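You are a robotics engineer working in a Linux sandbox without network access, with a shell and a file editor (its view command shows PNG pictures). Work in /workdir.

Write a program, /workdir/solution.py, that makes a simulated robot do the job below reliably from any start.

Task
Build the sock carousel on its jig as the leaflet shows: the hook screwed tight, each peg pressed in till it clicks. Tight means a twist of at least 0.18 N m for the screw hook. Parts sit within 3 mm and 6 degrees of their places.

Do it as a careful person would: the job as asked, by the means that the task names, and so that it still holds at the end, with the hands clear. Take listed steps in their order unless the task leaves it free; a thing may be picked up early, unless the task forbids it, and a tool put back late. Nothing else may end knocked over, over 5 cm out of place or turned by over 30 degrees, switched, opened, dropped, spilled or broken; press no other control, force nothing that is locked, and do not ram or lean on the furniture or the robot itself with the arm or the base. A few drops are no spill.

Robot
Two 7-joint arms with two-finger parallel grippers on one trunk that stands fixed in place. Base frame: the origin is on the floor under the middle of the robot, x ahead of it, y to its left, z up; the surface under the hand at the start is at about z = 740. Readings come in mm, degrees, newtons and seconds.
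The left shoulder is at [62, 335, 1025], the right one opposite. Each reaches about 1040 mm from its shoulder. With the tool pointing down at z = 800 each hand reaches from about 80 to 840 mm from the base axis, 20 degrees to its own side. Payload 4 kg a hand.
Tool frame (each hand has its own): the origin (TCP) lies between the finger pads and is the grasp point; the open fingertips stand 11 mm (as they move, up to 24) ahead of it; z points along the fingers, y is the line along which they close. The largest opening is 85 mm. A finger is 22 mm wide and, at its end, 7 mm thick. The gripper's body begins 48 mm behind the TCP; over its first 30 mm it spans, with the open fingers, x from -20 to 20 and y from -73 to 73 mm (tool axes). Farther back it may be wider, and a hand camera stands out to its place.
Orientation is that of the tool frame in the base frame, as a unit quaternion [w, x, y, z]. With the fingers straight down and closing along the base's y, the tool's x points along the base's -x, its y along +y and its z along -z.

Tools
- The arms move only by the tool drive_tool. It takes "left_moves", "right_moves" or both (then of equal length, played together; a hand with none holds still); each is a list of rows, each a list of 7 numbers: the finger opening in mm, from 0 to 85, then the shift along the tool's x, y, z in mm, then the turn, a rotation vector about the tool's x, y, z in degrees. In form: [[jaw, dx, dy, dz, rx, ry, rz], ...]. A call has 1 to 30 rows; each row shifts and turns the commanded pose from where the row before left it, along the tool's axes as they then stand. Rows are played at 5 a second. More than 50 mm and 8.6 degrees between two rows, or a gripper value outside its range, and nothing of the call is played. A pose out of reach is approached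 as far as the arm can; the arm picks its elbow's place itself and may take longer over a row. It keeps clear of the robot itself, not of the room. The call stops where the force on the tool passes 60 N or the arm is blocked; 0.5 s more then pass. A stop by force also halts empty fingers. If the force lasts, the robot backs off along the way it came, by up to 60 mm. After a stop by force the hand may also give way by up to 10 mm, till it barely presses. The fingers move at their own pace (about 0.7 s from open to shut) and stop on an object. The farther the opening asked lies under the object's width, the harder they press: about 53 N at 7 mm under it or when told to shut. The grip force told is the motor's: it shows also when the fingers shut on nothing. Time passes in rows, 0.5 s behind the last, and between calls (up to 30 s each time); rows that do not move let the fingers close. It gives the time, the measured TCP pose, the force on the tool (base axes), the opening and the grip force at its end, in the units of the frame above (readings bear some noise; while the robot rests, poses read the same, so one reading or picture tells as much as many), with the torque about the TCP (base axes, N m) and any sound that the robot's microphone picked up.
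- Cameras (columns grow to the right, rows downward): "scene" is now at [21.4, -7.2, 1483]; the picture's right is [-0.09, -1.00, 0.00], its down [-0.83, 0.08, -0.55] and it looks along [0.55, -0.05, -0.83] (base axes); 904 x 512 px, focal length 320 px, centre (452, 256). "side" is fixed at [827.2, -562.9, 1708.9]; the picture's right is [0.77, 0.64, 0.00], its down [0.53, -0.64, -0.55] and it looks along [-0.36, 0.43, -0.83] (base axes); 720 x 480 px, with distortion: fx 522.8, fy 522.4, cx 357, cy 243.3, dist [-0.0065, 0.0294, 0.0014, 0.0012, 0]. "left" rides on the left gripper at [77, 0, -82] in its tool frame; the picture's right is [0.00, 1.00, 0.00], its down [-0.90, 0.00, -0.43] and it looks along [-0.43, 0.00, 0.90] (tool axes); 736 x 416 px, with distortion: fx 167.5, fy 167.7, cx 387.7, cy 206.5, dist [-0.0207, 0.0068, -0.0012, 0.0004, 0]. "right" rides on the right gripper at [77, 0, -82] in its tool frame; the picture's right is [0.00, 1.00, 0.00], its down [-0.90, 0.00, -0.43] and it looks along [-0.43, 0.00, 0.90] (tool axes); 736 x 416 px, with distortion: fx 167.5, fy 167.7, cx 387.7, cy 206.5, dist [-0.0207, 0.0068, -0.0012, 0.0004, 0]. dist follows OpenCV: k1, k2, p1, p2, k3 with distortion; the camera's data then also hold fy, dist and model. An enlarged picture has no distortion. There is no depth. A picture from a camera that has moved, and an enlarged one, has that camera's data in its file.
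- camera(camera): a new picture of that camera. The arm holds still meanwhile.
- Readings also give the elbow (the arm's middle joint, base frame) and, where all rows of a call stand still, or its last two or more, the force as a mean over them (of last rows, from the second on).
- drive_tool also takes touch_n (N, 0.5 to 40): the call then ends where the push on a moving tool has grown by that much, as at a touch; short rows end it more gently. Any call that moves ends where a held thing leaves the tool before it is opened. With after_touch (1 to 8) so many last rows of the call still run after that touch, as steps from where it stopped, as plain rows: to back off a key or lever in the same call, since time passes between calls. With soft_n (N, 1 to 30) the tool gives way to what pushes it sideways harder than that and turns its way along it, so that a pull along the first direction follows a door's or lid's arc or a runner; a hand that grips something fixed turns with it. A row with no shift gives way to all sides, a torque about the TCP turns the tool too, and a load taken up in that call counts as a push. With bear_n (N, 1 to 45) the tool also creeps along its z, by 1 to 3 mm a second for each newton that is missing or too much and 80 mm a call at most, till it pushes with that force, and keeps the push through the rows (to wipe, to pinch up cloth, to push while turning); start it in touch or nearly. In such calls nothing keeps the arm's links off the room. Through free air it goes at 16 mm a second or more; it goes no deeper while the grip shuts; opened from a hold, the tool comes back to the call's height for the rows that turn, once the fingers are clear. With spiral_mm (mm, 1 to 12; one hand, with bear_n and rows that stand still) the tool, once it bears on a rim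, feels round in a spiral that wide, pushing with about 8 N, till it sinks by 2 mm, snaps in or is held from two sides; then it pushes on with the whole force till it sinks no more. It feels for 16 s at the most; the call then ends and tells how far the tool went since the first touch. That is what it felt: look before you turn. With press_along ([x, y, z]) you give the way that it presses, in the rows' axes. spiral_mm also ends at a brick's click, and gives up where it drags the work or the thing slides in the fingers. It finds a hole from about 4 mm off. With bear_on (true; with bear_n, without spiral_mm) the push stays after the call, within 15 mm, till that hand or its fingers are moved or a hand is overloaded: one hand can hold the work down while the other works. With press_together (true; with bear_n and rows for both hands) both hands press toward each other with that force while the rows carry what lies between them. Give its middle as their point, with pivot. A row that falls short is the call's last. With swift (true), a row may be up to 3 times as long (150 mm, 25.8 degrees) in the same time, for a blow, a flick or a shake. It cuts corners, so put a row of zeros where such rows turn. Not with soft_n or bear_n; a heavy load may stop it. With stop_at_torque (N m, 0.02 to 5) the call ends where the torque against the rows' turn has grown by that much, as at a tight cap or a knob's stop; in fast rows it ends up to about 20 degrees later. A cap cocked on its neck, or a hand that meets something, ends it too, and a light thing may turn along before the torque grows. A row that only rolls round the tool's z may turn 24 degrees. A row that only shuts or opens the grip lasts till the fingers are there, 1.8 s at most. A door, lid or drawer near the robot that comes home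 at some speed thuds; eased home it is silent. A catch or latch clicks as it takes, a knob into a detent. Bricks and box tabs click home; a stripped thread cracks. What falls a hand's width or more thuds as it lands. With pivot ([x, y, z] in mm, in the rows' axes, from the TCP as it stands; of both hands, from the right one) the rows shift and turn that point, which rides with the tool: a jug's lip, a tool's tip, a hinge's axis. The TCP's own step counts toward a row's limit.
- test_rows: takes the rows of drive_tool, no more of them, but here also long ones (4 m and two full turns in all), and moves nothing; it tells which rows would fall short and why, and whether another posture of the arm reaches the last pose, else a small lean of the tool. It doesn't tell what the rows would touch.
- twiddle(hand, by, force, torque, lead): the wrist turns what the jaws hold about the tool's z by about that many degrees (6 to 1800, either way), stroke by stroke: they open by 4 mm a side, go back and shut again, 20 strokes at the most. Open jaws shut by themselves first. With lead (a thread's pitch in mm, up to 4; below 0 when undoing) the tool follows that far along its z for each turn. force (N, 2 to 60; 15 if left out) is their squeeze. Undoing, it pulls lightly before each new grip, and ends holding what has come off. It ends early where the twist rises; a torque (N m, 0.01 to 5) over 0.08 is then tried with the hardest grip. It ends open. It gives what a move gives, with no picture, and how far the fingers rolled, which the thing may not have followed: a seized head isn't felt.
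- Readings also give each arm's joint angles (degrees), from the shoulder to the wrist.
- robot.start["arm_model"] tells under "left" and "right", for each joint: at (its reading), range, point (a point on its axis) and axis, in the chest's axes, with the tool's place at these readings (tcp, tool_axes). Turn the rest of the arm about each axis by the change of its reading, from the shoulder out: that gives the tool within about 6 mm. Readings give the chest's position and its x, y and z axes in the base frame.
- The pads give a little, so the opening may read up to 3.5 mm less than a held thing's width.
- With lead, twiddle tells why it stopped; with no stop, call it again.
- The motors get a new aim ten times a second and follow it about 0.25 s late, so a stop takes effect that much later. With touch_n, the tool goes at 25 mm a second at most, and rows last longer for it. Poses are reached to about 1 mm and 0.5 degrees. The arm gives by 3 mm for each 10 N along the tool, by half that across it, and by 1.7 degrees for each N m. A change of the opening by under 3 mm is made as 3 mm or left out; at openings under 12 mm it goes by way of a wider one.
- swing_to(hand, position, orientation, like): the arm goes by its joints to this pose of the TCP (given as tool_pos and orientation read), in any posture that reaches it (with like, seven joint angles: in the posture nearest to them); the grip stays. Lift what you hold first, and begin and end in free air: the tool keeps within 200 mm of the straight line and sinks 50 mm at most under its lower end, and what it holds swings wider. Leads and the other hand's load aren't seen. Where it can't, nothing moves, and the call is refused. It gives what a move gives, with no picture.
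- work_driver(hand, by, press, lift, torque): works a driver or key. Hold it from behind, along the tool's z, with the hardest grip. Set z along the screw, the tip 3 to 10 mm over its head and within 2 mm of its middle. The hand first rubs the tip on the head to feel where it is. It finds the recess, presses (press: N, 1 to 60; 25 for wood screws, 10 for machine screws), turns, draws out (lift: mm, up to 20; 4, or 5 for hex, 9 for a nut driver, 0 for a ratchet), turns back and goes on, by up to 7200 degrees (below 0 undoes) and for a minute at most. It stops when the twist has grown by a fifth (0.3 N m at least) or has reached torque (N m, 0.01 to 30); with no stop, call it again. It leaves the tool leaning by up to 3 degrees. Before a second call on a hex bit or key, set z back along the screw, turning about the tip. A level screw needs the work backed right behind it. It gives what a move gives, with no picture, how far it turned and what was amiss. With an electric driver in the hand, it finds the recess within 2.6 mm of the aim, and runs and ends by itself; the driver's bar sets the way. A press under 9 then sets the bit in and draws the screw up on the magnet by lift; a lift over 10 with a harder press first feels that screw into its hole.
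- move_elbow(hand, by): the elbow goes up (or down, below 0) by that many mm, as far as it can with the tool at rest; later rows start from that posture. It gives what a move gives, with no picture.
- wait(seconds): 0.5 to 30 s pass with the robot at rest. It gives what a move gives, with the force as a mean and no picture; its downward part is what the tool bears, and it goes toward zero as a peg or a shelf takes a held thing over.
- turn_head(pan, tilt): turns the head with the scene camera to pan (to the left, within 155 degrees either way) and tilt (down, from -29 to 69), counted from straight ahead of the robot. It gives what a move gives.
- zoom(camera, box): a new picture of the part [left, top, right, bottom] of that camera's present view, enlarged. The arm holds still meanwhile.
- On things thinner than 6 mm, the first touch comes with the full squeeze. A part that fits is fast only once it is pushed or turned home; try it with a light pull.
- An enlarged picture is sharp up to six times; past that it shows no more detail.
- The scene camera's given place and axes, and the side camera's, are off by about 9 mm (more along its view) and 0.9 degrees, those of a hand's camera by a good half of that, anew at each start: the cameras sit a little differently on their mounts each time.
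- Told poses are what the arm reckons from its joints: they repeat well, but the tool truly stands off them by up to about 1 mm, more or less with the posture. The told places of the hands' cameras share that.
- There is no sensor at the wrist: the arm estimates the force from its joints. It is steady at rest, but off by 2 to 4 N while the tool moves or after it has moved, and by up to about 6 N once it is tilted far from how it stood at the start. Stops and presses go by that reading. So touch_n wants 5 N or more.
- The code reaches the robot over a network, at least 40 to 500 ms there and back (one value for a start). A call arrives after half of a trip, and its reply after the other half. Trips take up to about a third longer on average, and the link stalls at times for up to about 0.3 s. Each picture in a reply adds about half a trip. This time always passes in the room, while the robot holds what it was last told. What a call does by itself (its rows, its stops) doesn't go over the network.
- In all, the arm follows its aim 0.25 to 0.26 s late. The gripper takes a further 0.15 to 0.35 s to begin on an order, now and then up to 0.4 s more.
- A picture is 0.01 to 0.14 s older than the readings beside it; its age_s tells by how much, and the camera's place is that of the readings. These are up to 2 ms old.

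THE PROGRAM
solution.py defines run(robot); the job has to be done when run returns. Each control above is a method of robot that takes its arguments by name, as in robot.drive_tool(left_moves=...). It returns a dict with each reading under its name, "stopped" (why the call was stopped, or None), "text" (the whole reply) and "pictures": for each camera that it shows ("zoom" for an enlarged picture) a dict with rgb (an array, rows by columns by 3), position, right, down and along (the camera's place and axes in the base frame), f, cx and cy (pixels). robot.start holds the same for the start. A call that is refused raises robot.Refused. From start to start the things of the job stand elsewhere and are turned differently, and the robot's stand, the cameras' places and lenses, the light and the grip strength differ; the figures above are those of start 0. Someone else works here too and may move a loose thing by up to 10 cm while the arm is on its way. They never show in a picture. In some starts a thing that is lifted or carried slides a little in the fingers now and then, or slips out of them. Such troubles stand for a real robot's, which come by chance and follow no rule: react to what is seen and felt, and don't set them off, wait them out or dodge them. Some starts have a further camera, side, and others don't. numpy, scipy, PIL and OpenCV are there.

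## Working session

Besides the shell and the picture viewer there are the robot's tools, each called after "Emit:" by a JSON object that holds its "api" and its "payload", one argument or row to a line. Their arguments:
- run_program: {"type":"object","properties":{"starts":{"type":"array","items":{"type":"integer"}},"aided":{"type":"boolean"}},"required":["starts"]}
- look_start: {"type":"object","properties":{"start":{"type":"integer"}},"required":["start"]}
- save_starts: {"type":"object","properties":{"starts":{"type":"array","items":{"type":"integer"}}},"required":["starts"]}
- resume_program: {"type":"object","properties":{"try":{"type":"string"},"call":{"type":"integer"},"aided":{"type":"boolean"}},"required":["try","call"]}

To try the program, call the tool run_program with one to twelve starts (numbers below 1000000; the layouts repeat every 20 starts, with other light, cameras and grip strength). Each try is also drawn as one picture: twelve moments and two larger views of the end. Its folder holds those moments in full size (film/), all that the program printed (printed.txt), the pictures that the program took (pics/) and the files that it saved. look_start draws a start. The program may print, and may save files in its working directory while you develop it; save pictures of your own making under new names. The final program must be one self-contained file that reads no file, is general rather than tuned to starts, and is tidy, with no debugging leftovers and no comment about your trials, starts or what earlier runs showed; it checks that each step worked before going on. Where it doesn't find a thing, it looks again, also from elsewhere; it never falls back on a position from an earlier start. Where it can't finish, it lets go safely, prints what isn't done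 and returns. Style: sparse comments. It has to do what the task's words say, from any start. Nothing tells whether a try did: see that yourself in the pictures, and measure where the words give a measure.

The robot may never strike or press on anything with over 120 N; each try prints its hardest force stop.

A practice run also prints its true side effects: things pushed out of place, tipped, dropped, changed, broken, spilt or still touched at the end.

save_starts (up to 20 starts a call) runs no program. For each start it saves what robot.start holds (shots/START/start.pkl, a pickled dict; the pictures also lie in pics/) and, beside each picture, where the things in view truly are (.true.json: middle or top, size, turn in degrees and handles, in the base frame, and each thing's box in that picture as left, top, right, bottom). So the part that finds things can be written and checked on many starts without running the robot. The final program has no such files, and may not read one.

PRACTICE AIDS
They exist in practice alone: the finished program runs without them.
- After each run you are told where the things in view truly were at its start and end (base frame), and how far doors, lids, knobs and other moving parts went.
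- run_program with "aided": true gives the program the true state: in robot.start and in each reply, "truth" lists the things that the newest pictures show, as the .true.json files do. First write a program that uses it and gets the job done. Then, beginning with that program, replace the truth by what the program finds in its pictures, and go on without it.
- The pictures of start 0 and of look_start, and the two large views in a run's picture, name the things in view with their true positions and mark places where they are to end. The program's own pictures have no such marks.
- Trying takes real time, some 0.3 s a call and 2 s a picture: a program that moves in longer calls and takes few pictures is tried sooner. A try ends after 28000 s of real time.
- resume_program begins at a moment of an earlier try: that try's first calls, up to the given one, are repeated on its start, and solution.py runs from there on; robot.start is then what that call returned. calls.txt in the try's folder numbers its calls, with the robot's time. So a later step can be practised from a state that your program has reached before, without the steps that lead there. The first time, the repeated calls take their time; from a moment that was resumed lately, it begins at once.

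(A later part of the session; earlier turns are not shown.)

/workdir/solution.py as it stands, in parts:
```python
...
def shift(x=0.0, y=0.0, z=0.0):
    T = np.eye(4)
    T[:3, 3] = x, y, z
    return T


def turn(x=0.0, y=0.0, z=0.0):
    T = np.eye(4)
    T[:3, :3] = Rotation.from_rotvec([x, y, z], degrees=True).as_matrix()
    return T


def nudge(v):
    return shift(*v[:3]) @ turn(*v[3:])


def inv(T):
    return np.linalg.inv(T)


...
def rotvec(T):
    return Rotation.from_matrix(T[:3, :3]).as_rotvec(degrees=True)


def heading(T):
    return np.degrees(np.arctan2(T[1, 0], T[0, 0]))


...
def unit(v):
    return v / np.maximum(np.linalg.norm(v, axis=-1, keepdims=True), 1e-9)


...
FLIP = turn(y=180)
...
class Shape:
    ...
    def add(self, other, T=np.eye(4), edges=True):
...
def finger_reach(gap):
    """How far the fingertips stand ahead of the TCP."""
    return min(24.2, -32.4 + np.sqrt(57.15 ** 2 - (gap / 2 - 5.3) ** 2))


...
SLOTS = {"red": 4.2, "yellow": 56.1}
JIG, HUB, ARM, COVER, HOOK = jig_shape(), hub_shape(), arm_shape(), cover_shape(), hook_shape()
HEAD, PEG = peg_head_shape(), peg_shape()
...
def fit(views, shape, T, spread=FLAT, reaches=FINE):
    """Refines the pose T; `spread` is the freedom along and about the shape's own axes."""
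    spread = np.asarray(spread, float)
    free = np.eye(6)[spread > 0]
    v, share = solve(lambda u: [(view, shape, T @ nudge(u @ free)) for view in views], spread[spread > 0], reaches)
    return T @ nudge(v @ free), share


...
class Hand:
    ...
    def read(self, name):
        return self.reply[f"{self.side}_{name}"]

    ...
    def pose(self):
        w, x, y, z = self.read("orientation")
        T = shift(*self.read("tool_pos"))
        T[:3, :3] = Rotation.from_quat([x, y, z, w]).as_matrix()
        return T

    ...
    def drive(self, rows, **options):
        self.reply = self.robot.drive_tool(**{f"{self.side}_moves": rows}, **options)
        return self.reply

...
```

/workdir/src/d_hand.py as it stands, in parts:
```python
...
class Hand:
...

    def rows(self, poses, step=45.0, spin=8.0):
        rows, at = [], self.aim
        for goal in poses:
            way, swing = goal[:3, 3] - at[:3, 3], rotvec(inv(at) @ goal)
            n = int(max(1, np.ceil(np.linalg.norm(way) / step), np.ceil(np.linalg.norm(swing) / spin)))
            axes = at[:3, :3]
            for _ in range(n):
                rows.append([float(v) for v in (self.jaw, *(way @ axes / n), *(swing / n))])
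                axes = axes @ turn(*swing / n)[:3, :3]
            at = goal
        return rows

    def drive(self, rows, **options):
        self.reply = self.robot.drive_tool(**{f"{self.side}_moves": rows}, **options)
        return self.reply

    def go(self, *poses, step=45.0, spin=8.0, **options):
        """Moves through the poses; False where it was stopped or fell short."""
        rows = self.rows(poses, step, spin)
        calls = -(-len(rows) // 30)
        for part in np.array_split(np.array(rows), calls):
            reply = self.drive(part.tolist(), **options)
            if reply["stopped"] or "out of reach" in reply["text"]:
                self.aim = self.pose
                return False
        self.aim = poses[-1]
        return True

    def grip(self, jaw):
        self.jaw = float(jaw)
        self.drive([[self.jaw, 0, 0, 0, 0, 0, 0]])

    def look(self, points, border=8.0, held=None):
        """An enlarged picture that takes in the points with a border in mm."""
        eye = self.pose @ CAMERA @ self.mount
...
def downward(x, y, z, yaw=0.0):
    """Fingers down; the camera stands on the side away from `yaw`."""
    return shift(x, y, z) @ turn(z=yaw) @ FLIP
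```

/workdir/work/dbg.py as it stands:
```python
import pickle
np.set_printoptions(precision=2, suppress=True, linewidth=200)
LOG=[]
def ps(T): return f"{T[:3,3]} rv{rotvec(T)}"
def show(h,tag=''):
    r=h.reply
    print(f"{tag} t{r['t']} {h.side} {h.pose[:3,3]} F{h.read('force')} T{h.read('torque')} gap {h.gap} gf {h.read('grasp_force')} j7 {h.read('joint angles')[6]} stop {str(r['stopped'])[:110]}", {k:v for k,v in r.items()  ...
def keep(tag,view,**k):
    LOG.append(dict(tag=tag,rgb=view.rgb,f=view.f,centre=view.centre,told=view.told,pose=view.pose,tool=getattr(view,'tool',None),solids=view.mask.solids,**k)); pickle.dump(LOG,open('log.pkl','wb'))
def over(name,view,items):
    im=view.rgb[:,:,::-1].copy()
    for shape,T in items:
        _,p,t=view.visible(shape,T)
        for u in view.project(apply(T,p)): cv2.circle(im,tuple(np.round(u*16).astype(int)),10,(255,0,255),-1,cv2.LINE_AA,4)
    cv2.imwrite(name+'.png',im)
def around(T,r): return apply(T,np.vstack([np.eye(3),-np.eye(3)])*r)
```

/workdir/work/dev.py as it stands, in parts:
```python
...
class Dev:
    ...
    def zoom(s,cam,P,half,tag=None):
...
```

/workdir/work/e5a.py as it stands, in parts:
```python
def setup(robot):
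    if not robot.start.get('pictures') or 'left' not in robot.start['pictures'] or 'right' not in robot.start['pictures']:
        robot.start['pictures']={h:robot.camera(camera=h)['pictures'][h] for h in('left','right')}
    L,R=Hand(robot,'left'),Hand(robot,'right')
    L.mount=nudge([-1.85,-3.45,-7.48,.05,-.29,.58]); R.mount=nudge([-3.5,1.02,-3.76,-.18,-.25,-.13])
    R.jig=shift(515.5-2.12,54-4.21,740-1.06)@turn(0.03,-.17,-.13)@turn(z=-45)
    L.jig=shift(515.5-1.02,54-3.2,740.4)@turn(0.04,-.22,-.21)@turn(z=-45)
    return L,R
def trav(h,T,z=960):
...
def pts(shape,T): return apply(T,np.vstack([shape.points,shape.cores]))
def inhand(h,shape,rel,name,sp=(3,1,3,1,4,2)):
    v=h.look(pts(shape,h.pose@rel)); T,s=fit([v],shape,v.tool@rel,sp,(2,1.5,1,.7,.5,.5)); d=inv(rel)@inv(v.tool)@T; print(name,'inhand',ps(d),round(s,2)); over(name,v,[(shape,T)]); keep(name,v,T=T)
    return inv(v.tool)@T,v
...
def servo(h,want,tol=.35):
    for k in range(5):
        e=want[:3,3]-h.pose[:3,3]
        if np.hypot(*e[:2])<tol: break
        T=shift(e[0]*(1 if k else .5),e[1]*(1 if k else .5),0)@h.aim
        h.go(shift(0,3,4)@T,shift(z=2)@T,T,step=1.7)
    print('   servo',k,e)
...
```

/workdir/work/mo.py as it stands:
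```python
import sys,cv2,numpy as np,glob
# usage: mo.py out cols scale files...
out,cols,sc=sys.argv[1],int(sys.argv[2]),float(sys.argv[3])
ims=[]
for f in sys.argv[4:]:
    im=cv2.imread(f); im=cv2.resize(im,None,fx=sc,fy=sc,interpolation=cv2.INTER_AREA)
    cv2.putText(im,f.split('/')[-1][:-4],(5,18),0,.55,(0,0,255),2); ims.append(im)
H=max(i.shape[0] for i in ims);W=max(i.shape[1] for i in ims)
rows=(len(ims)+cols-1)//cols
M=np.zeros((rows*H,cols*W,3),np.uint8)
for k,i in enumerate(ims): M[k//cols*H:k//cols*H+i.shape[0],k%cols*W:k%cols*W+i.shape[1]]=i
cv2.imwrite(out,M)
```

```bash
cd /workdir && cat runs/016_start0/printed.txt | cut -c1-200 | grep -v '  open'
```

```text
 t244.3 left [514.1  47.8 922.4] F[0.1, -0.2, -2.0] T[-0.06, 0.02, 0.27] gap 6.8 gf 52.0 j7 -125.2 stop None {}
down t246.3 left [514.1  47.6 921.2] F[0.7, 0.2, -1.4] T[-0.13, 0.13, 0.26] gap 6.8 gf 52.6 j7 -125.2 stop None {}
down t247.4 left [514.1  47.5 921.2] F[0.4, 0.4, 0.9] T[-0.1, 0.14, 0.28] gap 6.8 gf 51.8 j7 -125.2 stop None {}
down t248.6 left [514.2  47.5 921.2] F[0.1, 0.7, 2.6] T[-0.08, 0.19, 0.27] gap 6.8 gf 52.3 j7 -125.2 stop None {}
down t249.7 left [514.3  47.6 921.2] F[-0.2, -0.8, 5.5] T[0.06, 0.28, 0.28] gap 6.8 gf 51.9 j7 -125.5 stop None {}
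first t254.8 left [513.1  47.7 916. ] F[-2.5, 2.6, 7.6] T[-0.2, -0.04, 0.11] gap 6.8 gf 52.5 j7 105.5 stop None {}
      truth [('carousel hub', [513.0, 50.0, 833.0], 43.0, 1), ('hub cover', [514.0, 50.0, 840.0], 23.0, 1), ('screw hook', [512.0, 48.0, 892.0], -180.0, 1)]
relax t256.1 left [513.1  47.8 916. ] F[-2.5, 1.8, 5.8] T[-0.25, -0.02, 0.12] gap 6.8 gf 51.9 j7 105.6 stop None {}
  regrip t264.0 left [514.   48.6 912.8] F[-0.4, -1.2, -2.1] T[-0.06, -0.15, 0.12] gap 6.8 gf 52.1 j7 -5.7 stop None {}
turn t267.8 left [513.6  48.4 912.1] F[0.5, -2.2, -1.4] T[-0.34, 0.36, 0.13] gap 6.8 gf 52.1 j7 150.5 stop None {}
    [ -0.5   0.6 -10.3] -0.22789497312387313 []
  regrip t274.9 left [513.6  49.2 912.5] F[0.9, 0.1, -2.3] T[-0.27, 0.06, 0.02] gap 6.8 gf 51.4 j7 1.5 stop None {}
turn t279.9 left [513.2  48.2 912.1] F[-1.2, -3.8, -3.2] T[-0.12, -0.02, 0.08] gap 6.8 gf 52.3 j7 159.0 stop None {}
    [ -0.9   0.4 -10.3] -0.3449927202113478 []
      truth [('carousel hub', [513.0, 50.0, 833.0], 42.0, 1), ('hub cover', [514.0, 49.0, 840.0], 23.0, 1), ('screw hook', [512.0, 49.0, 891.0], -180.0, 1)]
  regrip t287.3 left [514.1  48.8 912.2] F[0.4, -2.2, -2.4] T[-0.18, 0.17, 0.15] gap 6.8 gf 52.2 j7 9.7 stop None {}
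turn t291.1 left [513.5  48.5 912.1] F[1.3, -4.2, -1.5] T[-0.12, 0.34, -0.03] gap 6.8 gf 52.3 j7 169.5 stop None {}
    [ -0.6   0.7 -10.3] -0.45704850026951443 []
  regrip t298.4 left [513.9  48.9 912.7] F[0.2, -1.1, -0.4] T[-0.16, -0.01, 0.12] gap 6.8 gf 52.6 j7 9.0 stop None {}
turn t302.2 left [513.5  48.2 912.3] F[0.7, -2.2, -1.7] T[-0.45, 0.18, 0.14] gap 6.8 gf 52.2 j7 168.5 stop None {}
    [ -0.6   0.4 -10.1] -0.34373205480520624 []
      truth [('carousel hub', [513.0, 50.0, 833.0], 41.0, 1), ('hub cover', [514.0, 49.0, 840.0], 23.0, 1), ('screw hook', [513.0, 49.0, 890.0], 180.0, 1)]
  regrip t309.9 left [514.   48.9 912.4] F[2.1, -1.4, -0.3] T[-0.39, 0.32, 0.17] gap 6.8 gf 51.9 j7 8.8 stop None {}
turn t313.7 left [513.5  48.5 912. ] F[2.2, -4.5, -2.0] T[0.23, 0.31, 0.04] gap 6.8 gf 52.7 j7 167.8 stop None {}
    [ -0.6   0.7 -10.4] -0.45830833767797513 []
  regrip t321.1 left [514.1  48.6 913. ] F[1.6, -1.4, -1.8] T[-0.04, 0.17, -0.03] gap 6.8 gf 52.5 j7 9.4 stop None {}
turn t326.4 left [513.2  48.2 912.5] F[0.2, -0.9, -0.3] T[-0.61, 0.14, 0.1] gap 6.8 gf 52.2 j7 169.5 stop None {}
    [-0.9  0.4 -9.9] -0.45704850026951443 []
      truth [('carousel hub', [513.0, 50.0, 833.0], 42.0, 1), ('hub cover', [513.0, 49.0, 840.0], 22.0, 1), ('screw hook', [512.0, 49.0, 889.0], 180.0, 1)]
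  regrip t333.8 left [513.6  48.8 912.4] F[0.8, -2.5, -1.7] T[-0.05, 0.06, 0.05] gap 6.8 gf 52.6 j7 9.1 stop None {}
turn t338.0 left [513.6  48.9 911.9] F[0.0, -2.6, -1.2] T[-0.24, 0.02, 0.16] gap 6.8 gf 52.4 j7 168.8 stop None {}
    [ -0.5   1.1 -10.5] -0.3460321959289022 []
  regrip t345.4 left [514.6  49.  912.8] F[2.2, 0.5, -2.6] T[-0.4, 0.24, 0.11] gap 6.8 gf 52.4 j7 8.5 stop None {}
turn t349.2 left [513.2  48.1 912.3] F[-3.1, -1.8, 1.2] T[-0.13, -0.02, 0.14] gap 6.8 gf 52.3 j7 167.3 stop None {}
    [ -0.9   0.3 -10.1] -0.22616614989994033 []
      truth [('carousel hub', [513.0, 50.0, 834.0], 43.0, 2), ('hub cover', [514.0, 49.0, 840.0], 22.0, 1), ('screw hook', [513.0, 48.0, 887.0], 180.0, 2)]
  regrip t356.8 left [514.   48.9 912.3] F[-0.1, -0.7, -1.3] T[-0.24, 0.09, 0.0] gap 6.5 gf 51.9 j7 9.8 stop None {}
turn t361.3 left [514.   48.  911.9] F[-0.2, -1.8, -2.2] T[-0.41, 0.16, -0.05] gap 6.5 gf 51.3 j7 168.9 stop None {}
    [ -0.1   0.2 -10.5] -0.34073812377007867 []
  regrip t368.7 left [513.7  49.1 912.9] F[1.4, -2.6, -1.6] T[0.06, 0.12, 0.1] gap 6.5 gf 51.9 j7 9.2 stop None {}
turn t372.4 left [514.1  49.  912.4] F[-0.3, -1.6, -0.2] T[-0.35, 0.0, 0.12] gap 6.5 gf 51.6 j7 168.7 stop None {}
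    [  0.    1.2 -10. ] -0.34144909727708056 []
      truth [('carousel hub', [513.0, 50.0, 833.0], 42.0, 1), ('hub cover', [513.0, 50.0, 840.0], 21.0, 1), ('screw hook', [513.0, 49.0, 886.0], 180.0, 1)]
  regrip t379.8 left [514.   49.4 912.7] F[0.9, -0.9, -2.8] T[0.15, 0.15, 0.05] gap 6.5 gf 51.3 j7 8.5 stop None {}
turn t383.8 left [513.5  49.9 912.6] F[0.2, 1.1, -3.7] T[-0.13, 0.03, -0.27] gap 6.5 gf 51.8 j7 145.9 stop stopped in row 14 (left hand): the torque grew by the amount asked; the commanded pose is now
    [-0.6  2.1 -9.8] 26.814933930350307 []
      truth [('carousel hub', [513.0, 50.0, 833.0], 42.0, 0), ('hub cover', [513.0, 49.0, 839.0], 22.0, 0), ('screw hook', [514.0, 50.0, 886.0], 27.0, 0)]
tight t385.8 left [513.7  50.2 912.6] F[0.1, 0.4, -2.1] T[-0.04, 0.02, 0.17] gap 6.5 gf 51.8 j7 147.0 stop None {}
    25.648890484940015 []
tight t387.3 left [513.5  50.1 912.6] F[-0.8, 0.1, -3.0] T[-0.07, -0.13, 0.41] gap 6.5 gf 52.5 j7 148.2 stop None {}
    24.117493483205404 []
tight t388.9 left [513.5  50.1 912.6] F[-1.3, -0.1, -3.6] T[-0.04, -0.19, 0.46] gap 6.5 gf 52.0 j7 150.0 stop None {}
    22.007280046104807 []
      truth [('carousel hub', [513.0, 50.0, 834.0], 41.0, 0), ('hub cover', [513.0, 50.0, 840.0], 21.0, 0), ('screw hook', [514.0, 50.0, 886.0], 23.0, 0)]
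```

```bash
cd /workdir && tail -3 runs/016_start0/calls.txt; cat > work/e7.py <<'E'
def snd(L): return [l for l in L.reply['text'].split('\n') if 'sound' in l or 'crack' in l]
def run(robot):
    L,R=setup(robot); L.jaw=0
    for d in (.04,.06,.14,.26):
        p=R.pose; R.drive([[50,0,0,-d,0,0,0]]*30); print('dz',d*30,(inv(p)@R.pose)[:3,3])
    for d in (.04,.06,.14,.26):
        p=R.pose; R.drive([[50,0,0,0,0,0,d]]*30); print('rz',d*30,rotvec(inv(p)@R.pose))
    p=R.pose; R.drive([[50,0,0,-.04,0,0,-2]]*30); print('dz+rz',(inv(p)@R.pose)[:3,3])
    p=R.pose; R.drive([[50,0,0,-.24,0,0,12]]*5); print('dz+rz',(inv(p)@R.pose)[:3,3])
    L.drive([[62,0,0,0,0,0,0]]); L.drive([[62,0,0,0,0,0,-22.5]]*8); L.drive([[62,0,0,0,0,0,0]]*3); show(L); L.drive([[0]*7]); L.drive([[0]*7]*3); show(L)
    for k in range(40):
        L.drive([[0,0,0,0,0,0,1.5]]*2+[[0]*7]*3); print(k,L.read('torque'),L.gap,round(heading(L.pose@FLIP),1),snd(L))
        if snd(L) and k>0: 
            for j in range(3):
                L.drive([[0,0,0,0,0,0,1.5]]*2+[[0]*7]*3); print(k,L.read('torque'),L.gap,round(heading(L.pose@FLIP),1),snd(L))
            break
    print(L.reply['text'])
E
cat src/[a-y]_*.py work/dbg.py work/e5a.py work/e7.py > solution.py
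```

```text
169 387.3 s drive_tool
170 388.9 s drive_tool
171 389.1 s zoom
```

Emit:
{"api": "resume_program", "payload": {
  "try": "runs/016_start0",
  "call": 171
}}

```text
start 0: the program ran to its end; ended at 535 s after 57 calls; force stops 0; side effects: pc hook is still touched; picture: runs/017_start0/film.png
truly, at the start (base frame, mm): carousel hub middle [621.0, -120.0, 763.0], turned 48.0 degrees; carousel arm middle [403.0, 220.0, 746.0], turned 57.0 degrees; carousel arm middle [657.0, 194.0, 746.0], turned -67.0 degrees; carousel arm middle [517.0, 270.0, 746.0], turned -108.0 degrees; carousel arm middle [725.0, 437.0, 746.0], turned -78.0 degrees; hub cover middle [487.0, -458.0, 745.0], turned 24.0 degrees; red hanging peg middle [410.0, -183.0, 787.0], turned -87.0 degrees; yellow hanging peg middle [473.0, -229.0, 787.0], turned -87.0 degrees; red hanging peg middle [475.0, -279.0, 787.0], turned -87.0 degrees; yellow hanging peg middle [419.0, -333.0, 787.0], turned -87.0 degrees; red hanging peg middle [413.0, -233.0, 787.0], turned -87.0 degrees; yellow hanging peg middle [470.0, -179.0, 787.0], turned -87.0 degrees; red hanging peg middle [416.0, -283.0, 787.0], turned -87.0 degrees; yellow hanging peg middle [478.0, -329.0, 787.0], turned -87.0 degrees; screw hook middle [581.0, -246.0, 751.0], turned 168.0 degrees; peg rest middle [444.0, -256.0, 775.0], turned -87.0 degrees
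truly, at the end (base frame, mm): carousel hub middle [513.0, 50.0, 835.0], turned 40.0 degrees; carousel arm middle [573.0, -12.0, 829.0], turned -45.0 degrees; carousel arm middle [575.0, 109.0, 830.0], turned 45.0 degrees; carousel arm middle [454.0, 112.0, 831.0], turned 134.0 degrees; carousel arm middle [451.0, -9.0, 830.0], turned -135.0 degrees; hub cover middle [513.0, 49.0, 841.0], turned 20.0 degrees; red hanging peg middle [410.0, -183.0, 787.0], turned -87.0 degrees; yellow hanging peg middle [473.0, -229.0, 787.0], turned -87.0 degrees; red hanging peg middle [475.0, -279.0, 787.0], turned -87.0 degrees; yellow hanging peg middle [419.0, -333.0, 787.0], turned -87.0 degrees; red hanging peg middle [413.0, -233.0, 787.0], turned -87.0 degrees; yellow hanging peg middle [470.0, -179.0, 787.0], turned -87.0 degrees; red hanging peg middle [416.0, -283.0, 787.0], turned -87.0 degrees; yellow hanging peg middle [478.0, -329.0, 787.0], turned -87.0 degrees; screw hook middle [514.0, 49.0, 887.0], turned -62.0 degrees; peg rest middle [444.0, -256.0, 775.0], turned -87.0 degrees
0.1, -2.5] T[0.03, 0.17, -0.01] gap 61.6 gf 0.0 j7 -11.0 stop None {}
 t463.4 left [514.   50.2 912.8] F[-1.0, 0.1, -2.1] T[0.04, -0.17, 0.05] gap 6.5 gf 51.7 j7 -10.8 stop None {}
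0 [0.13, 0.28, 0.49] 6.8 -160.7 []
1 [0.11, 0.07, 0.55] 6.8 -163.9 []
2 [-0.01, 0.55, 0.6] 6.8 -166.5 []
3 [0.1, 0.15, 0.62] 6.8 -169.2 []
4 [0.15, -0.01, 0.74] 6.8 -172.2 []
5 [0.09, 0.15, 0.88] 6.8 -175.3 []
6 [-0.1, 0.19, 0.93] 7.3 -177.9 []
7 [0.1, 0.17, 1.03] 7.3 178.8 []
8 [-0.09, 0.05, 1.0] 7.3 176.1 []
9 [-0.09, -0.05, 1.03] 7.5 173.2 []
10 [-0.38, 0.01, 1.11] 8.1 170.4 []
11 [-0.41, 0.03, 1.14] 8.3 167.4 []
12 [-0.06, 0.02, 1.2] 8.8 164.7 []
13 [-0.12, 0.02, 1.27] 9.6 161.4 []
14 [-0.07, -0.14, 1.31] 9.9 158.8 []
15 [-0.04, 0.08, 1.33] 10.4 155.8 []
16 [-0.1, 0.07, 1.33] 11.2 153.0 []
17 [-0.23, -0.39, 1.31] 11.7 149.9 []
18 [-0.11, -0.06, 1.42] 12.0 147.1 []
19 [-0.26, 0.11, 1.5] 12.5 143.9 []
20 [-0.04, 0.45, 1.56] 13.3 141.3 []
21 [-0.24, -0.06, 1.61] 13.5 138.3 []
22 [0.0, 0.04, 1.69] 14.0 135.2 []
23 [-0.13, 0.09, 1.74] 14.3 132.6 []
24 [0.11, 0.02, 1.73] 14.8 129.4 []
25 [0.11, 0.23, 1.78] 15.1 126.4 []
26 [0.22, 0.33, 1.8] 15.6 123.6 []
27 [0.06, 0.04, 1.95] 16.1 120.7 []
28 [0.12, -0.06, 1.99] 16.4 118.0 []
29 [0.11, -0.04, 2.06] 16.9 115.0 []
30 [-0.15, 0.16, 2.17] 17.2 112.1 []
31 [0.22, -0.07, 2.16] 17.7 109.1 []
32 [0.42, -0.07, 2.22] 17.9 106.3 []
33 [0.25, -0.45, 2.26] 18.5 103.5 []
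34 [0.42, -0.07, 2.44] 18.7 100.6 []
35 [0.24, -0.07, 2.51] 18.7 97.7 []
36 [0.12, -0.2, 2.42] 19.2 94.6 []
37 [0.5, -0.21, 2.51] 19.5 91.8 []
38 [0.34, -0.12, 2.53] 19.5 88.9 []
39 [0.48, -0.11, 2.54] 20.0 86.0 []
t: 534.9
left_tool_pos: [514.1, 50.5, 914.2]
left_orientation: [0.017, -0.682, 0.731, 0.009]
left_force: [1.5, 1.1, 3.1]
left_mean force: [1.4, 0.94, 3.08]
left_torque: [0.48, -0.11, 2.54]
left_finger_gap: 20.0
left_grasp_force: 52.7
left_joint angles: [65.1, 49.3, 64.6, 80.4, -42.4, 77.0, 94.1]
left_elbow: [203.9, 41.0, 1295.0]
right_tool_pos: [400.5, -400.8, 1016.8]
right_orientation: [-0.003, 0.794, 0.609, -0.001]
right_force: [0.4, 0.6, 0.8]
right_mean force: [0.35, 0.58, 0.77]
right_torque: [-0.15, 0.09, -0.04]
right_finger_gap: 49.7
right_grasp_force: 0.0
right_joint angles: [-66.9, 21.9, -73.7, 102.2, 21.7, 73.0, 62.6]
right_elbow: [109.9, -473.0, 1418.1]
left joints allow a turn about the tool's z of: [150.0, -290.0]
chest position: [-0.2, -0.1, 1024.9]
chest axes: [[1.0, 0.0, 0.0001], [0.0, 1.0, -0.0001], [-0.0001, 0.0001, 1.0]]
head pan, tilt: [-5.3, 56.4]
```

```bash
cd /workdir && cat runs/017_start0/printed.txt | cut -c1-200 | head -60
```

```text
dz 1.2 [-1.1 -0.3 -0. ]
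dz 1.7999999999999998 [ 0.    0.19 -3.  ]
dz 4.2 [ 0.   -0.11 -3.  ]
dz 7.800000000000001 [ 0.21 -0.14 -8.6 ]
rz 1.2 [0.08 0.08 0.97]
rz 1.7999999999999998 [-0.08 -0.07  1.94]
rz 4.2 [-0.    0.01  4.05]
rz 7.800000000000001 [-0.08  0.1   7.66]
dz+rz [-0.62  0.78 -0.2 ]
dz+rz [ 0.14 -0.   -0.8 ]
 t460.3 left [514.   49.9 912.5] F[1.3, 0.1, -2.5] T[0.03, 0.17, -0.01] gap 61.6 gf 0.0 j7 -11.0 stop None {}
 t463.4 left [514.   50.2 912.8] F[-1.0, 0.1, -2.1] T[0.04, -0.17, 0.05] gap 6.5 gf 51.7 j7 -10.8 stop None {}
0 [0.13, 0.28, 0.49] 6.8 -160.7 []
1 [0.11, 0.07, 0.55] 6.8 -163.9 []
2 [-0.01, 0.55, 0.6] 6.8 -166.5 []
3 [0.1, 0.15, 0.62] 6.8 -169.2 []
4 [0.15, -0.01, 0.74] 6.8 -172.2 []
5 [0.09, 0.15, 0.88] 6.8 -175.3 []
6 [-0.1, 0.19, 0.93] 7.3 -177.9 []
7 [0.1, 0.17, 1.03] 7.3 178.8 []
8 [-0.09, 0.05, 1.0] 7.3 176.1 []
9 [-0.09, -0.05, 1.03] 7.5 173.2 []
10 [-0.38, 0.01, 1.11] 8.1 170.4 []
11 [-0.41, 0.03, 1.14] 8.3 167.4 []
12 [-0.06, 0.02, 1.2] 8.8 164.7 []
13 [-0.12, 0.02, 1.27] 9.6 161.4 []
14 [-0.07, -0.14, 1.31] 9.9 158.8 []
15 [-0.04, 0.08, 1.33] 10.4 155.8 []
16 [-0.1, 0.07, 1.33] 11.2 153.0 []
17 [-0.23, -0.39, 1.31] 11.7 149.9 []
18 [-0.11, -0.06, 1.42] 12.0 147.1 []
19 [-0.26, 0.11, 1.5] 12.5 143.9 []
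20 [-0.04, 0.45, 1.56] 13.3 141.3 []
21 [-0.24, -0.06, 1.61] 13.5 138.3 []
22 [0.0, 0.04, 1.69] 14.0 135.2 []
23 [-0.13, 0.09, 1.74] 14.3 132.6 []
24 [0.11, 0.02, 1.73] 14.8 129.4 []
25 [0.11, 0.23, 1.78] 15.1 126.4 []
26 [0.22, 0.33, 1.8] 15.6 123.6 []
27 [0.06, 0.04, 1.95] 16.1 120.7 []
28 [0.12, -0.06, 1.99] 16.4 118.0 []
29 [0.11, -0.04, 2.06] 16.9 115.0 []
30 [-0.15, 0.16, 2.17] 17.2 112.1 []
31 [0.22, -0.07, 2.16] 17.7 109.1 []
32 [0.42, -0.07, 2.22] 17.9 106.3 []
33 [0.25, -0.45, 2.26] 18.5 103.5 []
34 [0.42, -0.07, 2.44] 18.7 100.6 []
35 [0.24, -0.07, 2.51] 18.7 97.7 []
36 [0.12, -0.2, 2.42] 19.2 94.6 []
37 [0.5, -0.21, 2.51] 19.5 91.8 []
38 [0.34, -0.12, 2.53] 19.5 88.9 []
39 [0.48, -0.11, 2.54] 20.0 86.0 []
t: 534.9
left_tool_pos: [514.1, 50.5, 914.2]
left_orientation: [0.017, -0.682, 0.731, 0.009]
left_force: [1.5, 1.1, 3.1]
left_mean force: [1.4, 0.94, 3.08]
left_torque: [0.48, -0.11, 2.54]
left_finger_gap: 20.0
left_grasp_force: 52.7
```

```bash
cd /workdir && python - <<'E'
import re
s=open('src/d_hand.py').read()
a=s.index('    def rows(self'); b=s.index('    def grip(self')
s=s[:a]+'''    def rows(self, poses, step=45.0, spin=8.0):
        """Rows through the poses and the aim after each; rounding is carried into the next row."""
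        rows, aims, last = [], [self.aim], self.aim
        for goal in poses:
            way, swing = goal[:3, 3] - last[:3, 3], rotvec(inv(last) @ goal)
            n = int(max(1, np.ceil(np.linalg.norm(way) / step), np.ceil(np.linalg.norm(swing) / spin)))
            for part in np.arange(1, n + 1) / n:
                move = inv(aims[-1]) @ shift(*way * part) @ last @ turn(*swing * part)
                row = np.r_[move[:3, 3].round(1), rotvec(move).round(2)]
                rows.append([self.jaw, *row.tolist()])
                aims.append(aims[-1] @ nudge(row))
            last = goal
        return rows, aims

    def drive(self, rows, **options):
        self.reply = self.robot.drive_tool(**{f"{self.side}_moves": rows}, **options)
        return self.reply

    def go(self, *poses, step=45.0, spin=8.0, **options):
        """Moves through the poses; False where it was stopped or fell short."""
        rows, aims = self.rows(poses, step, spin)
        for part in np.array_split(np.arange(len(rows)), -(-len(rows) // 30)):
            reply = self.drive([rows[k] for k in part], **options)
            first, self.aim = aims[part[0]], aims[part[-1] + 1]
            if reply["stopped"] or "out of reach" in reply["text"]:
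                if "row's line" in str(reply["stopped"]) and len(poses) == 1:
                    way = unit(self.aim[:3, 3] - first[:3, 3])
                    self.aim = shift(*way * (way @ (self.pose - self.aim)[:3, 3])) @ self.aim
                else:
                    self.aim = self.pose
                return False
        return True

'''+s[b:]
open('src/d_hand.py','w').write(s)
E
cat > work/e8.py <<'E'
def snd(L): return [l for l in L.reply['text'].split('\n') if 'sound' in l or 'click' in l]
def tr(robot):
    r=robot.zoom(camera='side',box=[355,135,500,260])
    print('      truth',[(t['name'][:12],t['centre'],t['yaw'],t['tilt']) for t in r['truth'] if t['centre'][1]>-150])
def run(robot):
    L,R=setup(robot); L.grip(62); L.go(shift(z=80)@L.aim); L.go(downward(400,400,1000,0)); show(L)
    p=R.aim; ok=R.go(shift(x=400)@p); show(R,'far'); print(R.reply['text'][-300:]); R.drive([[50,*(np.array([-40,0,0])@p[:3,:3]).tolist(),0,0,0]]*5); show(R,'back'); R.aim=R.pose
    jobs=[((410,-183),'red',3),((473,-229),'yellow',0),((475,-279),'red',0)]
    for n,((x,y),c,k) in enumerate(jobs):
        T=shift(x+.3,y,810)@turn(z=-87)
        R.jaw=40; G=downward(0,0,3+finger_reach(14),180); trav(R,shift(z=50)@T@G,1000)
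        v=R.look(pts(HEAD,T)); T,s=fit([v],HEAD,T,(10,10,2,0,0,10),(4,3,2,1.5,1,.7,.5)); print('peg',ps(T),s); over(f'p{n}a',v,[(HEAD,T)]); keep('peg_lie',v,T=T)
        R.go(T@G,step=8,touch_n=8); R.grip(0); show(R,'grasp'); R.go(shift(z=90)@R.aim,step=15); show(R,'lifted')
        rel=inv(G)
        goal=R.jig@turn(z=90*k)@shift(86.1+SLOTS[c],0,94.4)
        trav(R,shift(z=75)@goal@G,1020)
        rel,v=inhand(R,PEG,rel,f'p{n}b')
        A=R.jig@turn(z=90*k)@shift(86.1,0,82.4)
        v=R.look(pts(ARM,A)); v.mask.add(PEG,v.tool@rel,edges=False).add(COVER,R.jig@shift(z=94.6),edges=False); A2,s=fit([v],ARM,A,(3,3,0,0,0,2),(3,2,1.5,1,.7,.5)); print('arm',ps(inv(A)@A2),s); over(f'p{n}c',v,[(ARM,A2),(PEG,v.tool@rel)]); keep('peg_arm',v,T=A2)
        goal=A2@shift(SLOTS[c],0,12)
        D=goal@inv(v.tool@rel); want=D@R.pose
        R.go(shift(z=62)@D@R.aim,step=4); servo(R,shift(z=62)@want)
        R.go(shift(z=-65)@R.aim,step=2,touch_n=8); print('miss',R.pose[:3,3]-want[:3,3],snd(R)); show(R)
        for j in range(14):
            R.go(shift(z=-2.5)@R.aim,shift(z=-2.5)@R.aim); print('   ',R.pose[:3,3]-want[:3,3],R.read('force'),R.read('torque'),snd(R))
            if j==5 or j==10: tr(robot)
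            if snd(R) or R.read('force')[2]>45: break
        print(R.reply['text'][-300:])
        tr(robot)
        R.go(shift(z=R.pose[2,3]-R.aim[2,3])@R.aim); R.grip(34); R.go(shift(z=40)@R.aim,step=15)
        v=R.look(pts(HEAD,goal)); T,s=fit([v],HEAD,goal,(3,3,3,2,2,2),(3,2,1.5,1,.7,.5)); print('seated',ps(inv(goal)@T),round(s,2)); over(f'p{n}d',v,[(HEAD,T)]); keep('peg_in',v,T=T)
E
cat src/[a-y]_*.py work/dbg.py work/e5a.py work/e8.py > solution.py
```

```text
(no output)
```

Emit:
{"api": "resume_program", "payload": {
  "try": "runs/016_start0",
  "call": 171,
  "aided": true
}}

```text
start 0: the program ran to its end; ended at 558 s after 100 calls; force stops 0; side effects: none; picture: runs/018_start0/film.png
truly, at the start (base frame, mm): carousel hub middle [621.0, -120.0, 763.0], turned 48.0 degrees; carousel arm middle [403.0, 220.0, 746.0], turned 57.0 degrees; carousel arm middle [657.0, 194.0, 746.0], turned -67.0 degrees; carousel arm middle [517.0, 270.0, 746.0], turned -108.0 degrees; carousel arm middle [725.0, 437.0, 746.0], turned -78.0 degrees; hub cover middle [487.0, -458.0, 745.0], turned 24.0 degrees; red hanging peg middle [410.0, -183.0, 787.0], turned -87.0 degrees; yellow hanging peg middle [473.0, -229.0, 787.0], turned -87.0 degrees; red hanging peg middle [475.0, -279.0, 787.0], turned -87.0 degrees; yellow hanging peg middle [419.0, -333.0, 787.0], turned -87.0 degrees; red hanging peg middle [413.0, -233.0, 787.0], turned -87.0 degrees; yellow hanging peg middle [470.0, -179.0, 787.0], turned -87.0 degrees; red hanging peg middle [416.0, -283.0, 787.0], turned -87.0 degrees; yellow hanging peg middle [478.0, -329.0, 787.0], turned -87.0 degrees; screw hook middle [581.0, -246.0, 751.0], turned 168.0 degrees; peg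 rest middle [444.0, -256.0, 775.0], turned -87.0 degrees
truly, at the end (base frame, mm): carousel hub middle [513.0, 50.0, 833.0], turned 42.0 degrees; carousel arm middle [574.0, -11.0, 828.0], turned -44.0 degrees; carousel arm middle [574.0, 110.0, 828.0], turned 46.0 degrees; carousel arm middle [452.0, 111.0, 828.0], turned 136.0 degrees; carousel arm middle [452.0, -10.0, 828.0], turned -134.0 degrees; hub cover middle [513.0, 50.0, 839.0], turned 21.0 degrees; red hanging peg middle [449.0, -13.0, 811.0], turned -134.0 degrees; yellow hanging peg middle [614.0, -51.0, 812.0], turned -43.0 degrees; red hanging peg middle [577.0, -14.0, 811.0], turned -45.0 degrees; yellow hanging peg middle [419.0, -333.0, 787.0], turned -87.0 degrees; red hanging peg middle [413.0, -233.0, 787.0], turned -87.0 degrees; yellow hanging peg middle [470.0, -179.0, 787.0], turned -87.0 degrees; red hanging peg middle [416.0, -283.0, 787.0], turned -87.0 degrees; yellow hanging peg middle [478.0, -329.0, 787.0], turned -87.0 degrees; screw hook middle [514.0, 50.0, 885.0], turned 23.0 degrees; carousel leaflet middle [850.0, 60.0, 873.0], turned -79.0 degrees
[ 0.8   0.68 -1.08] [-4.8, -4.5, 25.9] [0.05, 0.38, 0.01] []
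      truth [('carousel hub', [513.0, 50.0, 833.0], 41.0, 0), ('carousel arm', [574.0, -11.0, 828.0], -44.0, 0), ('carousel arm', [574.0, 110.0, 828.0], 46.0, 0), ('carousel arm', [452.0, 111.0, 828.0], 136.0, 0), ('carousel arm', [452.0, -10.0, 828.0], -135.0, 0), ('hub cover', [513.0, 50.0, 839.0], 21.0, 0), ('red hanging ', [449.0, -13.0, 811.0], -134.0, 0), ('yellow hangi', [615.0, -50.0, 812.0], -42.0, 0), ('red hanging ', [578.0, -13.0, 812.0], -45.0, 0), ('screw hook', [514.0, 50.0, 885.0], 23.0, 0), ('carousel lea', [850.0, 60.0, 873.0], -79.0, 0)]
    [ 0.9   0.78 -1.08] [-5.6, -5.2, 28.9] [0.04, 0.42, 0.02] []
    [ 0.9   0.78 -1.18] [-6.9, -6.3, 33.1] [0.0, 0.47, 0.03] []
    [ 0.9   0.78 -1.18] [-7.9, -6.9, 36.1] [-0.04, 0.47, 0.04] []
    [ 0.7   0.28 -1.98] [-8.3, -7.3, 39.4] [-0.08, 0.58, 0.0] []
    [ 0.7   0.28 -1.98] [-9.2, -7.9, 42.4] [-0.08, 0.61, -0.01] []
      truth [('carousel hub', [513.0, 50.0, 833.0], 42.0, 0), ('carousel arm', [574.0, -11.0, 828.0], -44.0, 0), ('carousel arm', [574.0, 111.0, 828.0], 46.0, 0), ('carousel arm', [452.0, 111.0, 828.0], 136.0, 0), ('carousel arm', [452.0, -10.0, 828.0], -134.0, 0), ('hub cover', [513.0, 50.0, 839.0], 21.0, 0), ('red hanging ', [449.0, -13.0, 811.0], -134.0, 0), ('yellow hangi', [615.0, -50.0, 812.0], -42.0, 0), ('red hanging ', [577.0, -14.0, 811.0], -45.0, 0), ('screw hook', [514.0, 50.0, 885.0], 23.0, 0), ('carousel lea', [850.0, 60.0, 873.0], -79.0, 0)]
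    [ 0.7   0.28 -1.98] [-10.6, -8.9, 46.7] [-0.09, 0.64, -0.01] []
t angles: [17.5, 53.7, -31.6, 63.6, 26.8, 69.6, -92.3]
right_elbow: [382.9, -234.8, 1277.2]
right joints allow a turn about the tool's z of: [130.0, -290.0]
chest position: [-1.1, -0.3, 1024.6]
chest axes: [[1.0, 0.0, 0.0012], [0.0, 1.0, 0.0002], [-0.0012, -0.0002, 1.0]]
head pan, tilt: [-5.3, 56.4]
      truth [('carousel hub', [513.0, 50.0, 833.0], 42.0, 0), ('carousel arm', [575.0, -11.0, 828.0], -44.0, 0), ('carousel arm', [574.0, 111.0, 828.0], 46.0, 0), ('carousel arm', [452.0, 111.0, 828.0], 136.0, 0), ('carousel arm', [452.0, -10.0, 828.0], -134.0, 0), ('hub cover', [513.0, 50.0, 839.0], 21.0, 0), ('red hanging ', [449.0, -13.0, 811.0], -134.0, 0), ('yellow hangi', [615.0, -50.0, 812.0], -42.0, 0), ('red hanging ', [578.0, -14.0, 811.0], -45.0, 0), ('screw hook', [514.0, 50.0, 885.0], 23.0, 0), ('carousel lea', [850.0, 60.0, 873.0], -79.0, 0)]
seated [ 1.09  0.24 -0.49] rv[ 0.64 -0.33 -0.46] 0.92
```

```bash
cd /workdir && cat runs/018_start0/printed.txt | cut -c1-420 | head -120;  python work/mo.py work/m0.png 4 0.55 runs/018_start0/p[0-9][a-d].png
```

```text
 t397.0 left [ 404.1  399.8 1001.9] F[0.7, -0.4, -3.5] T[0.09, -0.03, 0.07] gap 61.6 gf 0.1 j7 175.4 stop None {}
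far t400.3 right [ 734.  -399.3 1000.3] F[0.7, -1.1, -0.4] T[0.27, 0.21, 0.12] gap 85.3 gf 0.0 j7 95.0 stop None {'right hand out of reach, approached as far as the arm can': 'row 8 (row 8: joint 4 at its end (1 is at the shoulder); short by 22.0 mm and 0.0 degrees)'}
as the arm can: row 8 (row 8: joint 4 at its end (1 is at the shoulder); short by 22.0 mm and 0.0 degrees)
right joints allow a turn about the tool's z of: [270.0, -80.0]
chest position: [-0.1, -0.1, 1024.9]
chest axes: [[1.0, 0.0, 0.0], [0.0, 1.0, 0.0], [0.0, 0.0, 1.0]]
head pan, tilt: [-5.3, 56.4]
back t403.1 right [ 533.5 -399.8  998.7] F[0.2, -0.7, -0.5] T[0.21, 0.19, 0.04] gap 50.4 gf 0.1 j7 67.3 stop None {}
peg [ 409.41 -183.24  808.34] rv[  0.     0.   -87.29] 0.9455782312925171
grasp t415.1 right [ 409.1 -183.4  836.2] F[0.6, 0.1, 0.7] T[-0.03, 0.16, 0.15] gap 14.0 gf 52.6 j7 -129.3 stop None {}
lifted t417.0 right [ 409.7 -183.3  927.2] F[0.9, 0.7, 0.3] T[0.02, 0.13, 0.05] gap 14.0 gf 52.2 j7 -122.1 stop None {}
p0b inhand [-1.53 -0.08  0.3 ] rv[ 0.34 -0.34 -0.14] 0.96
arm [-0.23 -0.42  0.  ] rv[-0.   -0.    0.46] 0.8902439024390244
   servo 0 [0.19 0.09 0.36]
miss [-0.19  0.81  0.54] []
 t438.2 right [448.1 -14.  861.5] F[4.1, 1.8, 6.5] T[0.12, 0.17, 0.1] gap 14.0 gf 52.7 j7 135.2 stop None {}
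    [-0.09  0.91  0.44] [1.9, 0.5, 12.1] [0.07, 0.23, 0.1] []
    [-0.19  0.91  0.44] [2.7, 0.1, 15.5] [0.06, 0.21, 0.1] []
    [-0.09  1.21  0.34] [0.8, -1.0, 21.1] [0.03, 0.24, 0.1] []
    [0.21 1.71 0.24] [1.6, -1.6, 24.6] [0.04, 0.23, 0.1] []
    [0.21 1.61 0.14] [1.4, -1.2, 27.9] [0.06, 0.2, 0.1] []
    [ 0.31  1.21 -0.76] [1.6, -3.2, 32.0] [-0.08, 0.54, 0.08] []
      truth [('carousel hub', [513.0, 50.0, 833.0], 41.0, 0), ('carousel arm', [574.0, -11.0, 828.0], -44.0, 0), ('carousel arm', [574.0, 110.0, 828.0], 46.0, 0), ('carousel arm', [453.0, 111.0, 828.0], 136.0, 0), ('carousel arm', [452.0, -10.0, 828.0], -135.0, 0), ('hub cover', [513.0, 50.0, 839.0], 21.0, 0), ('red hanging ', [449.0, -13.0, 811.0], -134.0, 0), ('screw hook', [514.0, 51.0, 885.0], 23.0, 0)]
    [ 0.21  1.31 -0.76] [1.1, -4.0, 35.8] [-0.1, 0.57, 0.07] []
    [ 0.21  1.31 -0.76] [0.4, -5.2, 41.4] [-0.12, 0.62, 0.06] []
    [ 0.21  1.31 -0.76] [-0.3, -5.9, 44.8] [-0.17, 0.62, 0.07] []
    [ 0.11  1.31 -0.86] [-1.4, -7.6, 50.7] [-0.15, 0.58, 0.07] []
oint angles: [1.6, 70.1, -87.9, 90.0, 70.6, 87.5, 134.7]
right_elbow: [454.1, -330.9, 1173.9]
right joints allow a turn about the tool's z of: [360.0, -40.0]
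chest position: [-0.7, 0.0, 1024.7]
chest axes: [[1.0, 0.0, 0.0008], [0.0, 1.0, 0.0002], [-0.0008, -0.0002, 1.0]]
head pan, tilt: [-5.3, 56.4]
      truth [('carousel hub', [513.0, 50.0, 833.0], 41.0, 0), ('carousel arm', [574.0, -11.0, 828.0], -44.0, 0), ('carousel arm', [574.0, 110.0, 828.0], 46.0, 0), ('carousel arm', [453.0, 112.0, 828.0], 136.0, 0), ('carousel arm', [452.0, -10.0, 828.0], -135.0, 0), ('hub cover', [513.0, 50.0, 839.0], 21.0, 0), ('red hanging ', [449.0, -13.0, 811.0], -134.0, 0), ('screw hook', [514.0, 51.0, 885.0], 23.0, 0)]
seated [-0.14  0.06  0.02] rv[ 0.66 -1.2  -0.2 ] 0.99
peg [ 472.49 -229.93  809.57] rv[  0.     0.   -86.42] 0.972972972972973
grasp t471.1 right [ 473.  -229.8  837.2] F[-0.5, -0.1, 0.7] T[0.16, -0.01, 0.11] gap 14.0 gf 52.7 j7 -116.9 stop None {}
lifted t473.1 right [ 473.  -230.   927.8] F[2.1, 0.2, 0.1] T[0.12, 0.33, 0.15] gap 14.0 gf 52.5 j7 -112.6 stop None {}
p1b inhand [-0.81 -0.01  0.2 ] rv[ 0.26 -0.36 -0.2 ] 0.93
arm [-0.03 -0.04  0.  ] rv[-0.    0.    0.65] 0.9723756906077348
   servo 1 [0.05 0.04 0.29]
miss [-0.45  0.66  0.51] []
 t489.2 right [614.3 -50.6 862.5] F[-0.5, -0.1, 7.3] T[-0.05, 0.3, -0.07] gap 14.0 gf 53.3 j7 -86.1 stop None {}
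    [-0.25  0.76  0.41] [-1.0, -0.2, 9.6] [-0.06, 0.32, -0.07] []
    [0.05 1.06 0.41] [-1.9, -0.7, 12.6] [-0.05, 0.35, -0.07] []
    [0.55 1.26 0.21] [-2.8, -1.6, 16.7] [-0.05, 0.41, -0.06] []
    [0.65 1.36 0.21] [-2.6, -2.0, 19.3] [-0.08, 0.44, -0.06] []
    [ 1.05  0.96 -0.39] [-3.4, -2.8, 21.8] [-0.04, 0.48, -0.05] []
    [ 1.25  0.76 -0.99] [-3.9, -3.4, 24.3] [0.03, 0.55, 0.02] []
      truth [('carousel hub', [513.0, 48.0, 841.0], 42.0, 3), ('carousel arm', [575.0, -12.0, 830.0], -43.0, 4), ('carousel arm', [573.0, 110.0, 836.0], 47.0, 3), ('carousel arm', [451.0, 108.0, 841.0], 137.0, 3), ('carousel arm', [453.0, -13.0, 835.0], -133.0, 3), ('hub cover', [514.0, 48.0, 846.0], 22.0, 3), ('red hanging ', [449.0, -15.0, 819.0], -133.0, 3), ('yellow hangi', [616.0, -50.0, 811.0], -44.0, 1), ('scr
    [ 1.55  0.56 -1.19] [-4.6, -4.1, 27.8] [0.04, 0.66, 0.09] []
    [ 1.65  0.46 -1.29] [-4.1, -4.8, 31.7] [0.06, 0.73, 0.09] []
    [ 1.75  0.26 -1.99] [-4.6, -5.4, 33.6] [0.1, 0.74, 0.1] []
    [ 2.75 -0.24 -3.39] [-5.1, -6.2, 35.4] [0.18, 0.8, 0.17] []
    [ 3.45 -0.94 -5.69] [-4.4, -7.8, 35.0] [0.22, 0.75, 0.17] []
      truth [('carousel hub', [516.0, 44.0, 858.0], 43.0, 12), ('carousel arm', [576.0, -14.0, 835.0], -43.0, 12), ('carousel arm', [574.0, 106.0, 854.0], 47.0, 12), ('carousel arm', [454.0, 102.0, 871.0], 137.0, 12), ('carousel arm', [456.0, -18.0, 853.0], -133.0, 12), ('hub cover', [517.0, 42.0, 864.0], 23.0, 12), ('red hanging ', [450.0, -18.0, 836.0], -133.0, 12), ('yellow hangi', [616.0, -49.0, 808.0], -44.0, 8)
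    [ 4.35 -1.84 -7.69] [-3.8, -8.8, 35.8] [0.24, 0.83, 0.19] []
    [ 4.85 -2.34 -8.19] [-3.2, -9.1, 38.5] [0.29, 0.93, 0.21] []
    [ 5.45 -2.74 -8.49] [-3.2, -10.7, 41.4] [0.29, 0.97, 0.24] []
t angles: [12.7, 56.0, -31.6, 59.7, 26.8, 70.1, -85.1]
right_elbow: [400.0, -259.8, 1263.0]
right joints allow a turn about the tool's z of: [130.0, -280.0]
chest position: [-0.7, -0.0, 1024.7]
chest axes: [[1.0, 0.0, 0.0009], [0.0, 1.0, 0.0002], [-0.0009, -0.0002, 1.0]]
head pan, tilt: [-5.3, 56.4]
      truth [('carousel hub', [518.0, 41.0, 864.0], 43.0, 15), ('carousel arm', [578.0, -16.0, 836.0], -42.0, 15), ('carousel arm', [576.0, 104.0, 860.0], 48.0, 15), ('carousel arm', [457.0, 98.0, 881.0], 138.0, 15), ('carousel arm', [458.0, -21.0, 858.0], -133.0, 15), ('hub cover', [520.0, 39.0, 869.0], 24.0, 15), ('red hanging ', [452.0, -21.0, 842.0], -132.0, 15), ('yellow hangi', [616.0, -49.0, 806.0], -44.0, 11)
seated [-0.78 -0.11  0.12] rv[ 0.84 -0.03 -0.22] 0.66
peg [ 475.18 -279.2   808.39] rv[  0.     0.   -87.15] 0.9387755102040817
grasp t519.9 right [ 475.6 -279.5  836.4] F[0.0, 0.4, 1.2] T[-0.01, 0.16, 0.13] gap 14.0 gf 53.0 j7 -109.7 stop None {}
lifted t521.9 right [ 475.5 -279.8  926.8] F[-0.1, 1.1, -0.6] T[-0.16, 0.04, 0.03] gap 14.0 gf 52.6 j7 -105.5 stop None {}
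p2b inhand [-0.86 -0.03 -0.16] rv[ 0.4  -0.07 -0.08] 0.92
arm [-0.75 -0.33  0.  ] rv[-0.    0.    0.57] 0.6890756302521008
   servo 1 [ 0.2  -0.28  0.28]
miss [ 0.1   0.18 -0.68] []
 t538.2 right [576.9 -13.9 861.7] F[0.0, -0.7, 4.1] T[0.17, 0.21, -0.02] gap 14.0 gf 52.7 j7 -92.4 stop None {}
    [ 0.2   0.28 -0.68] [-1.3, -1.8, 8.8] [0.15, 0.24, -0.02] []
    [ 0.3   0.38 -0.78] [-0.9, -2.4, 11.4] [0.14, 0.26, -0.02] []
    [ 0.4   0.38 -0.78] [-1.7, -2.3, 15.4] [0.15, 0.27, -0.02] []
    [ 0.5   0.48 -0.88] [-2.4, -2.7, 18.3] [0.12, 0.3, -0.02] []
    [ 0.7   0.68 -0.98] [-3.7, -3.7, 22.7] [0.07, 0.36, 0.0] []
    [ 0.8   0.68 -1.08] [-4.8, -4.5, 25.9] [0.05, 0.38, 0.01] []
      truth [('carousel hub', [513.0, 50.0, 833.0], 41.0, 0), ('carousel arm', [574.0, -11.0, 828.0], -44.0, 0), ('carousel arm', [574.0, 110.0, 828.0], 46.0, 0), ('carousel arm', [452.0, 111.0, 828.0], 136.0, 0), ('carousel arm', [452.0, -10.0, 828.0], -135.0, 0), ('hub cover', [513.0, 50.0, 839.0], 21.0, 0), ('red hanging ', [449.0, -13.0, 811.0], -134.0, 0), ('yellow hangi', [615.0, -50.0, 812.0], -42.0, 0), ('red
    [ 0.9   0.78 -1.08] [-5.6, -5.2, 28.9] [0.04, 0.42, 0.02] []
    [ 0.9   0.78 -1.18] [-6.9, -6.3, 33.1] [0.0, 0.47, 0.03] []
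    [ 0.9   0.78 -1.18] [-7.9, -6.9, 36.1] [-0.04, 0.47, 0.04] []
    [ 0.7   0.28 -1.98] [-8.3, -7.3, 39.4] [-0.08, 0.58, 0.0] []
    [ 0.7   0.28 -1.98] [-9.2, -7.9, 42.4] [-0.08, 0.61, -0.01] []
      truth [('carousel hub', [513.0, 50.0, 833.0], 42.0, 0), ('carousel arm', [574.0, -11.0, 828.0], -44.0, 0), ('carousel arm', [574.0, 111.0, 828.0], 46.0, 0), ('carousel arm', [452.0, 111.0, 828.0], 136.0, 0), ('carousel arm', [452.0, -10.0, 828.0], -134.0, 0), ('hub cover', [513.0, 50.0, 839.0], 21.0, 0), ('red hanging ', [449.0, -13.0, 811.0], -134.0, 0), ('yellow hangi', [615.0, -50.0, 812.0], -42.0, 0), ('red
    [ 0.7   0.28 -1.98] [-10.6, -8.9, 46.7] [-0.09, 0.64, -0.01] []
t angles: [17.5, 53.7, -31.6, 63.6, 26.8, 69.6, -92.3]
right_elbow: [382.9, -234.8, 1277.2]
right joints allow a turn about the tool's z of: [130.0, -290.0]
chest position: [-1.1, -0.3, 1024.6]
chest axes: [[1.0, 0.0, 0.0012], [0.0, 1.0, 0.0002], [-0.0012, -0.0002, 1.0]]
head pan, tilt: [-5.3, 56.4]
      truth [('carousel hub', [513.0, 50.0, 833.0], 42.0, 0), ('carousel arm', [575.0, -11.0, 828.0], -44.0, 0), ('carousel arm', [574.0, 111.0, 828.0], 46.0, 0), ('carousel arm', [452.0, 111.0, 828.0], 136.0, 0), ('carousel arm', [452.0, -10.0, 828.0], -134.0, 0), ('hub cover', [513.0, 50.0, 839.0], 21.0, 0), ('red hanging ', [449.0, -13.0, 811.0], -134.0, 0), ('yellow hangi', [615.0, -50.0, 812.0], -42.0, 0), ('red
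seated [ 1.09  0.24 -0.49] rv[ 0.64 -0.33 -0.46] 0.92
```

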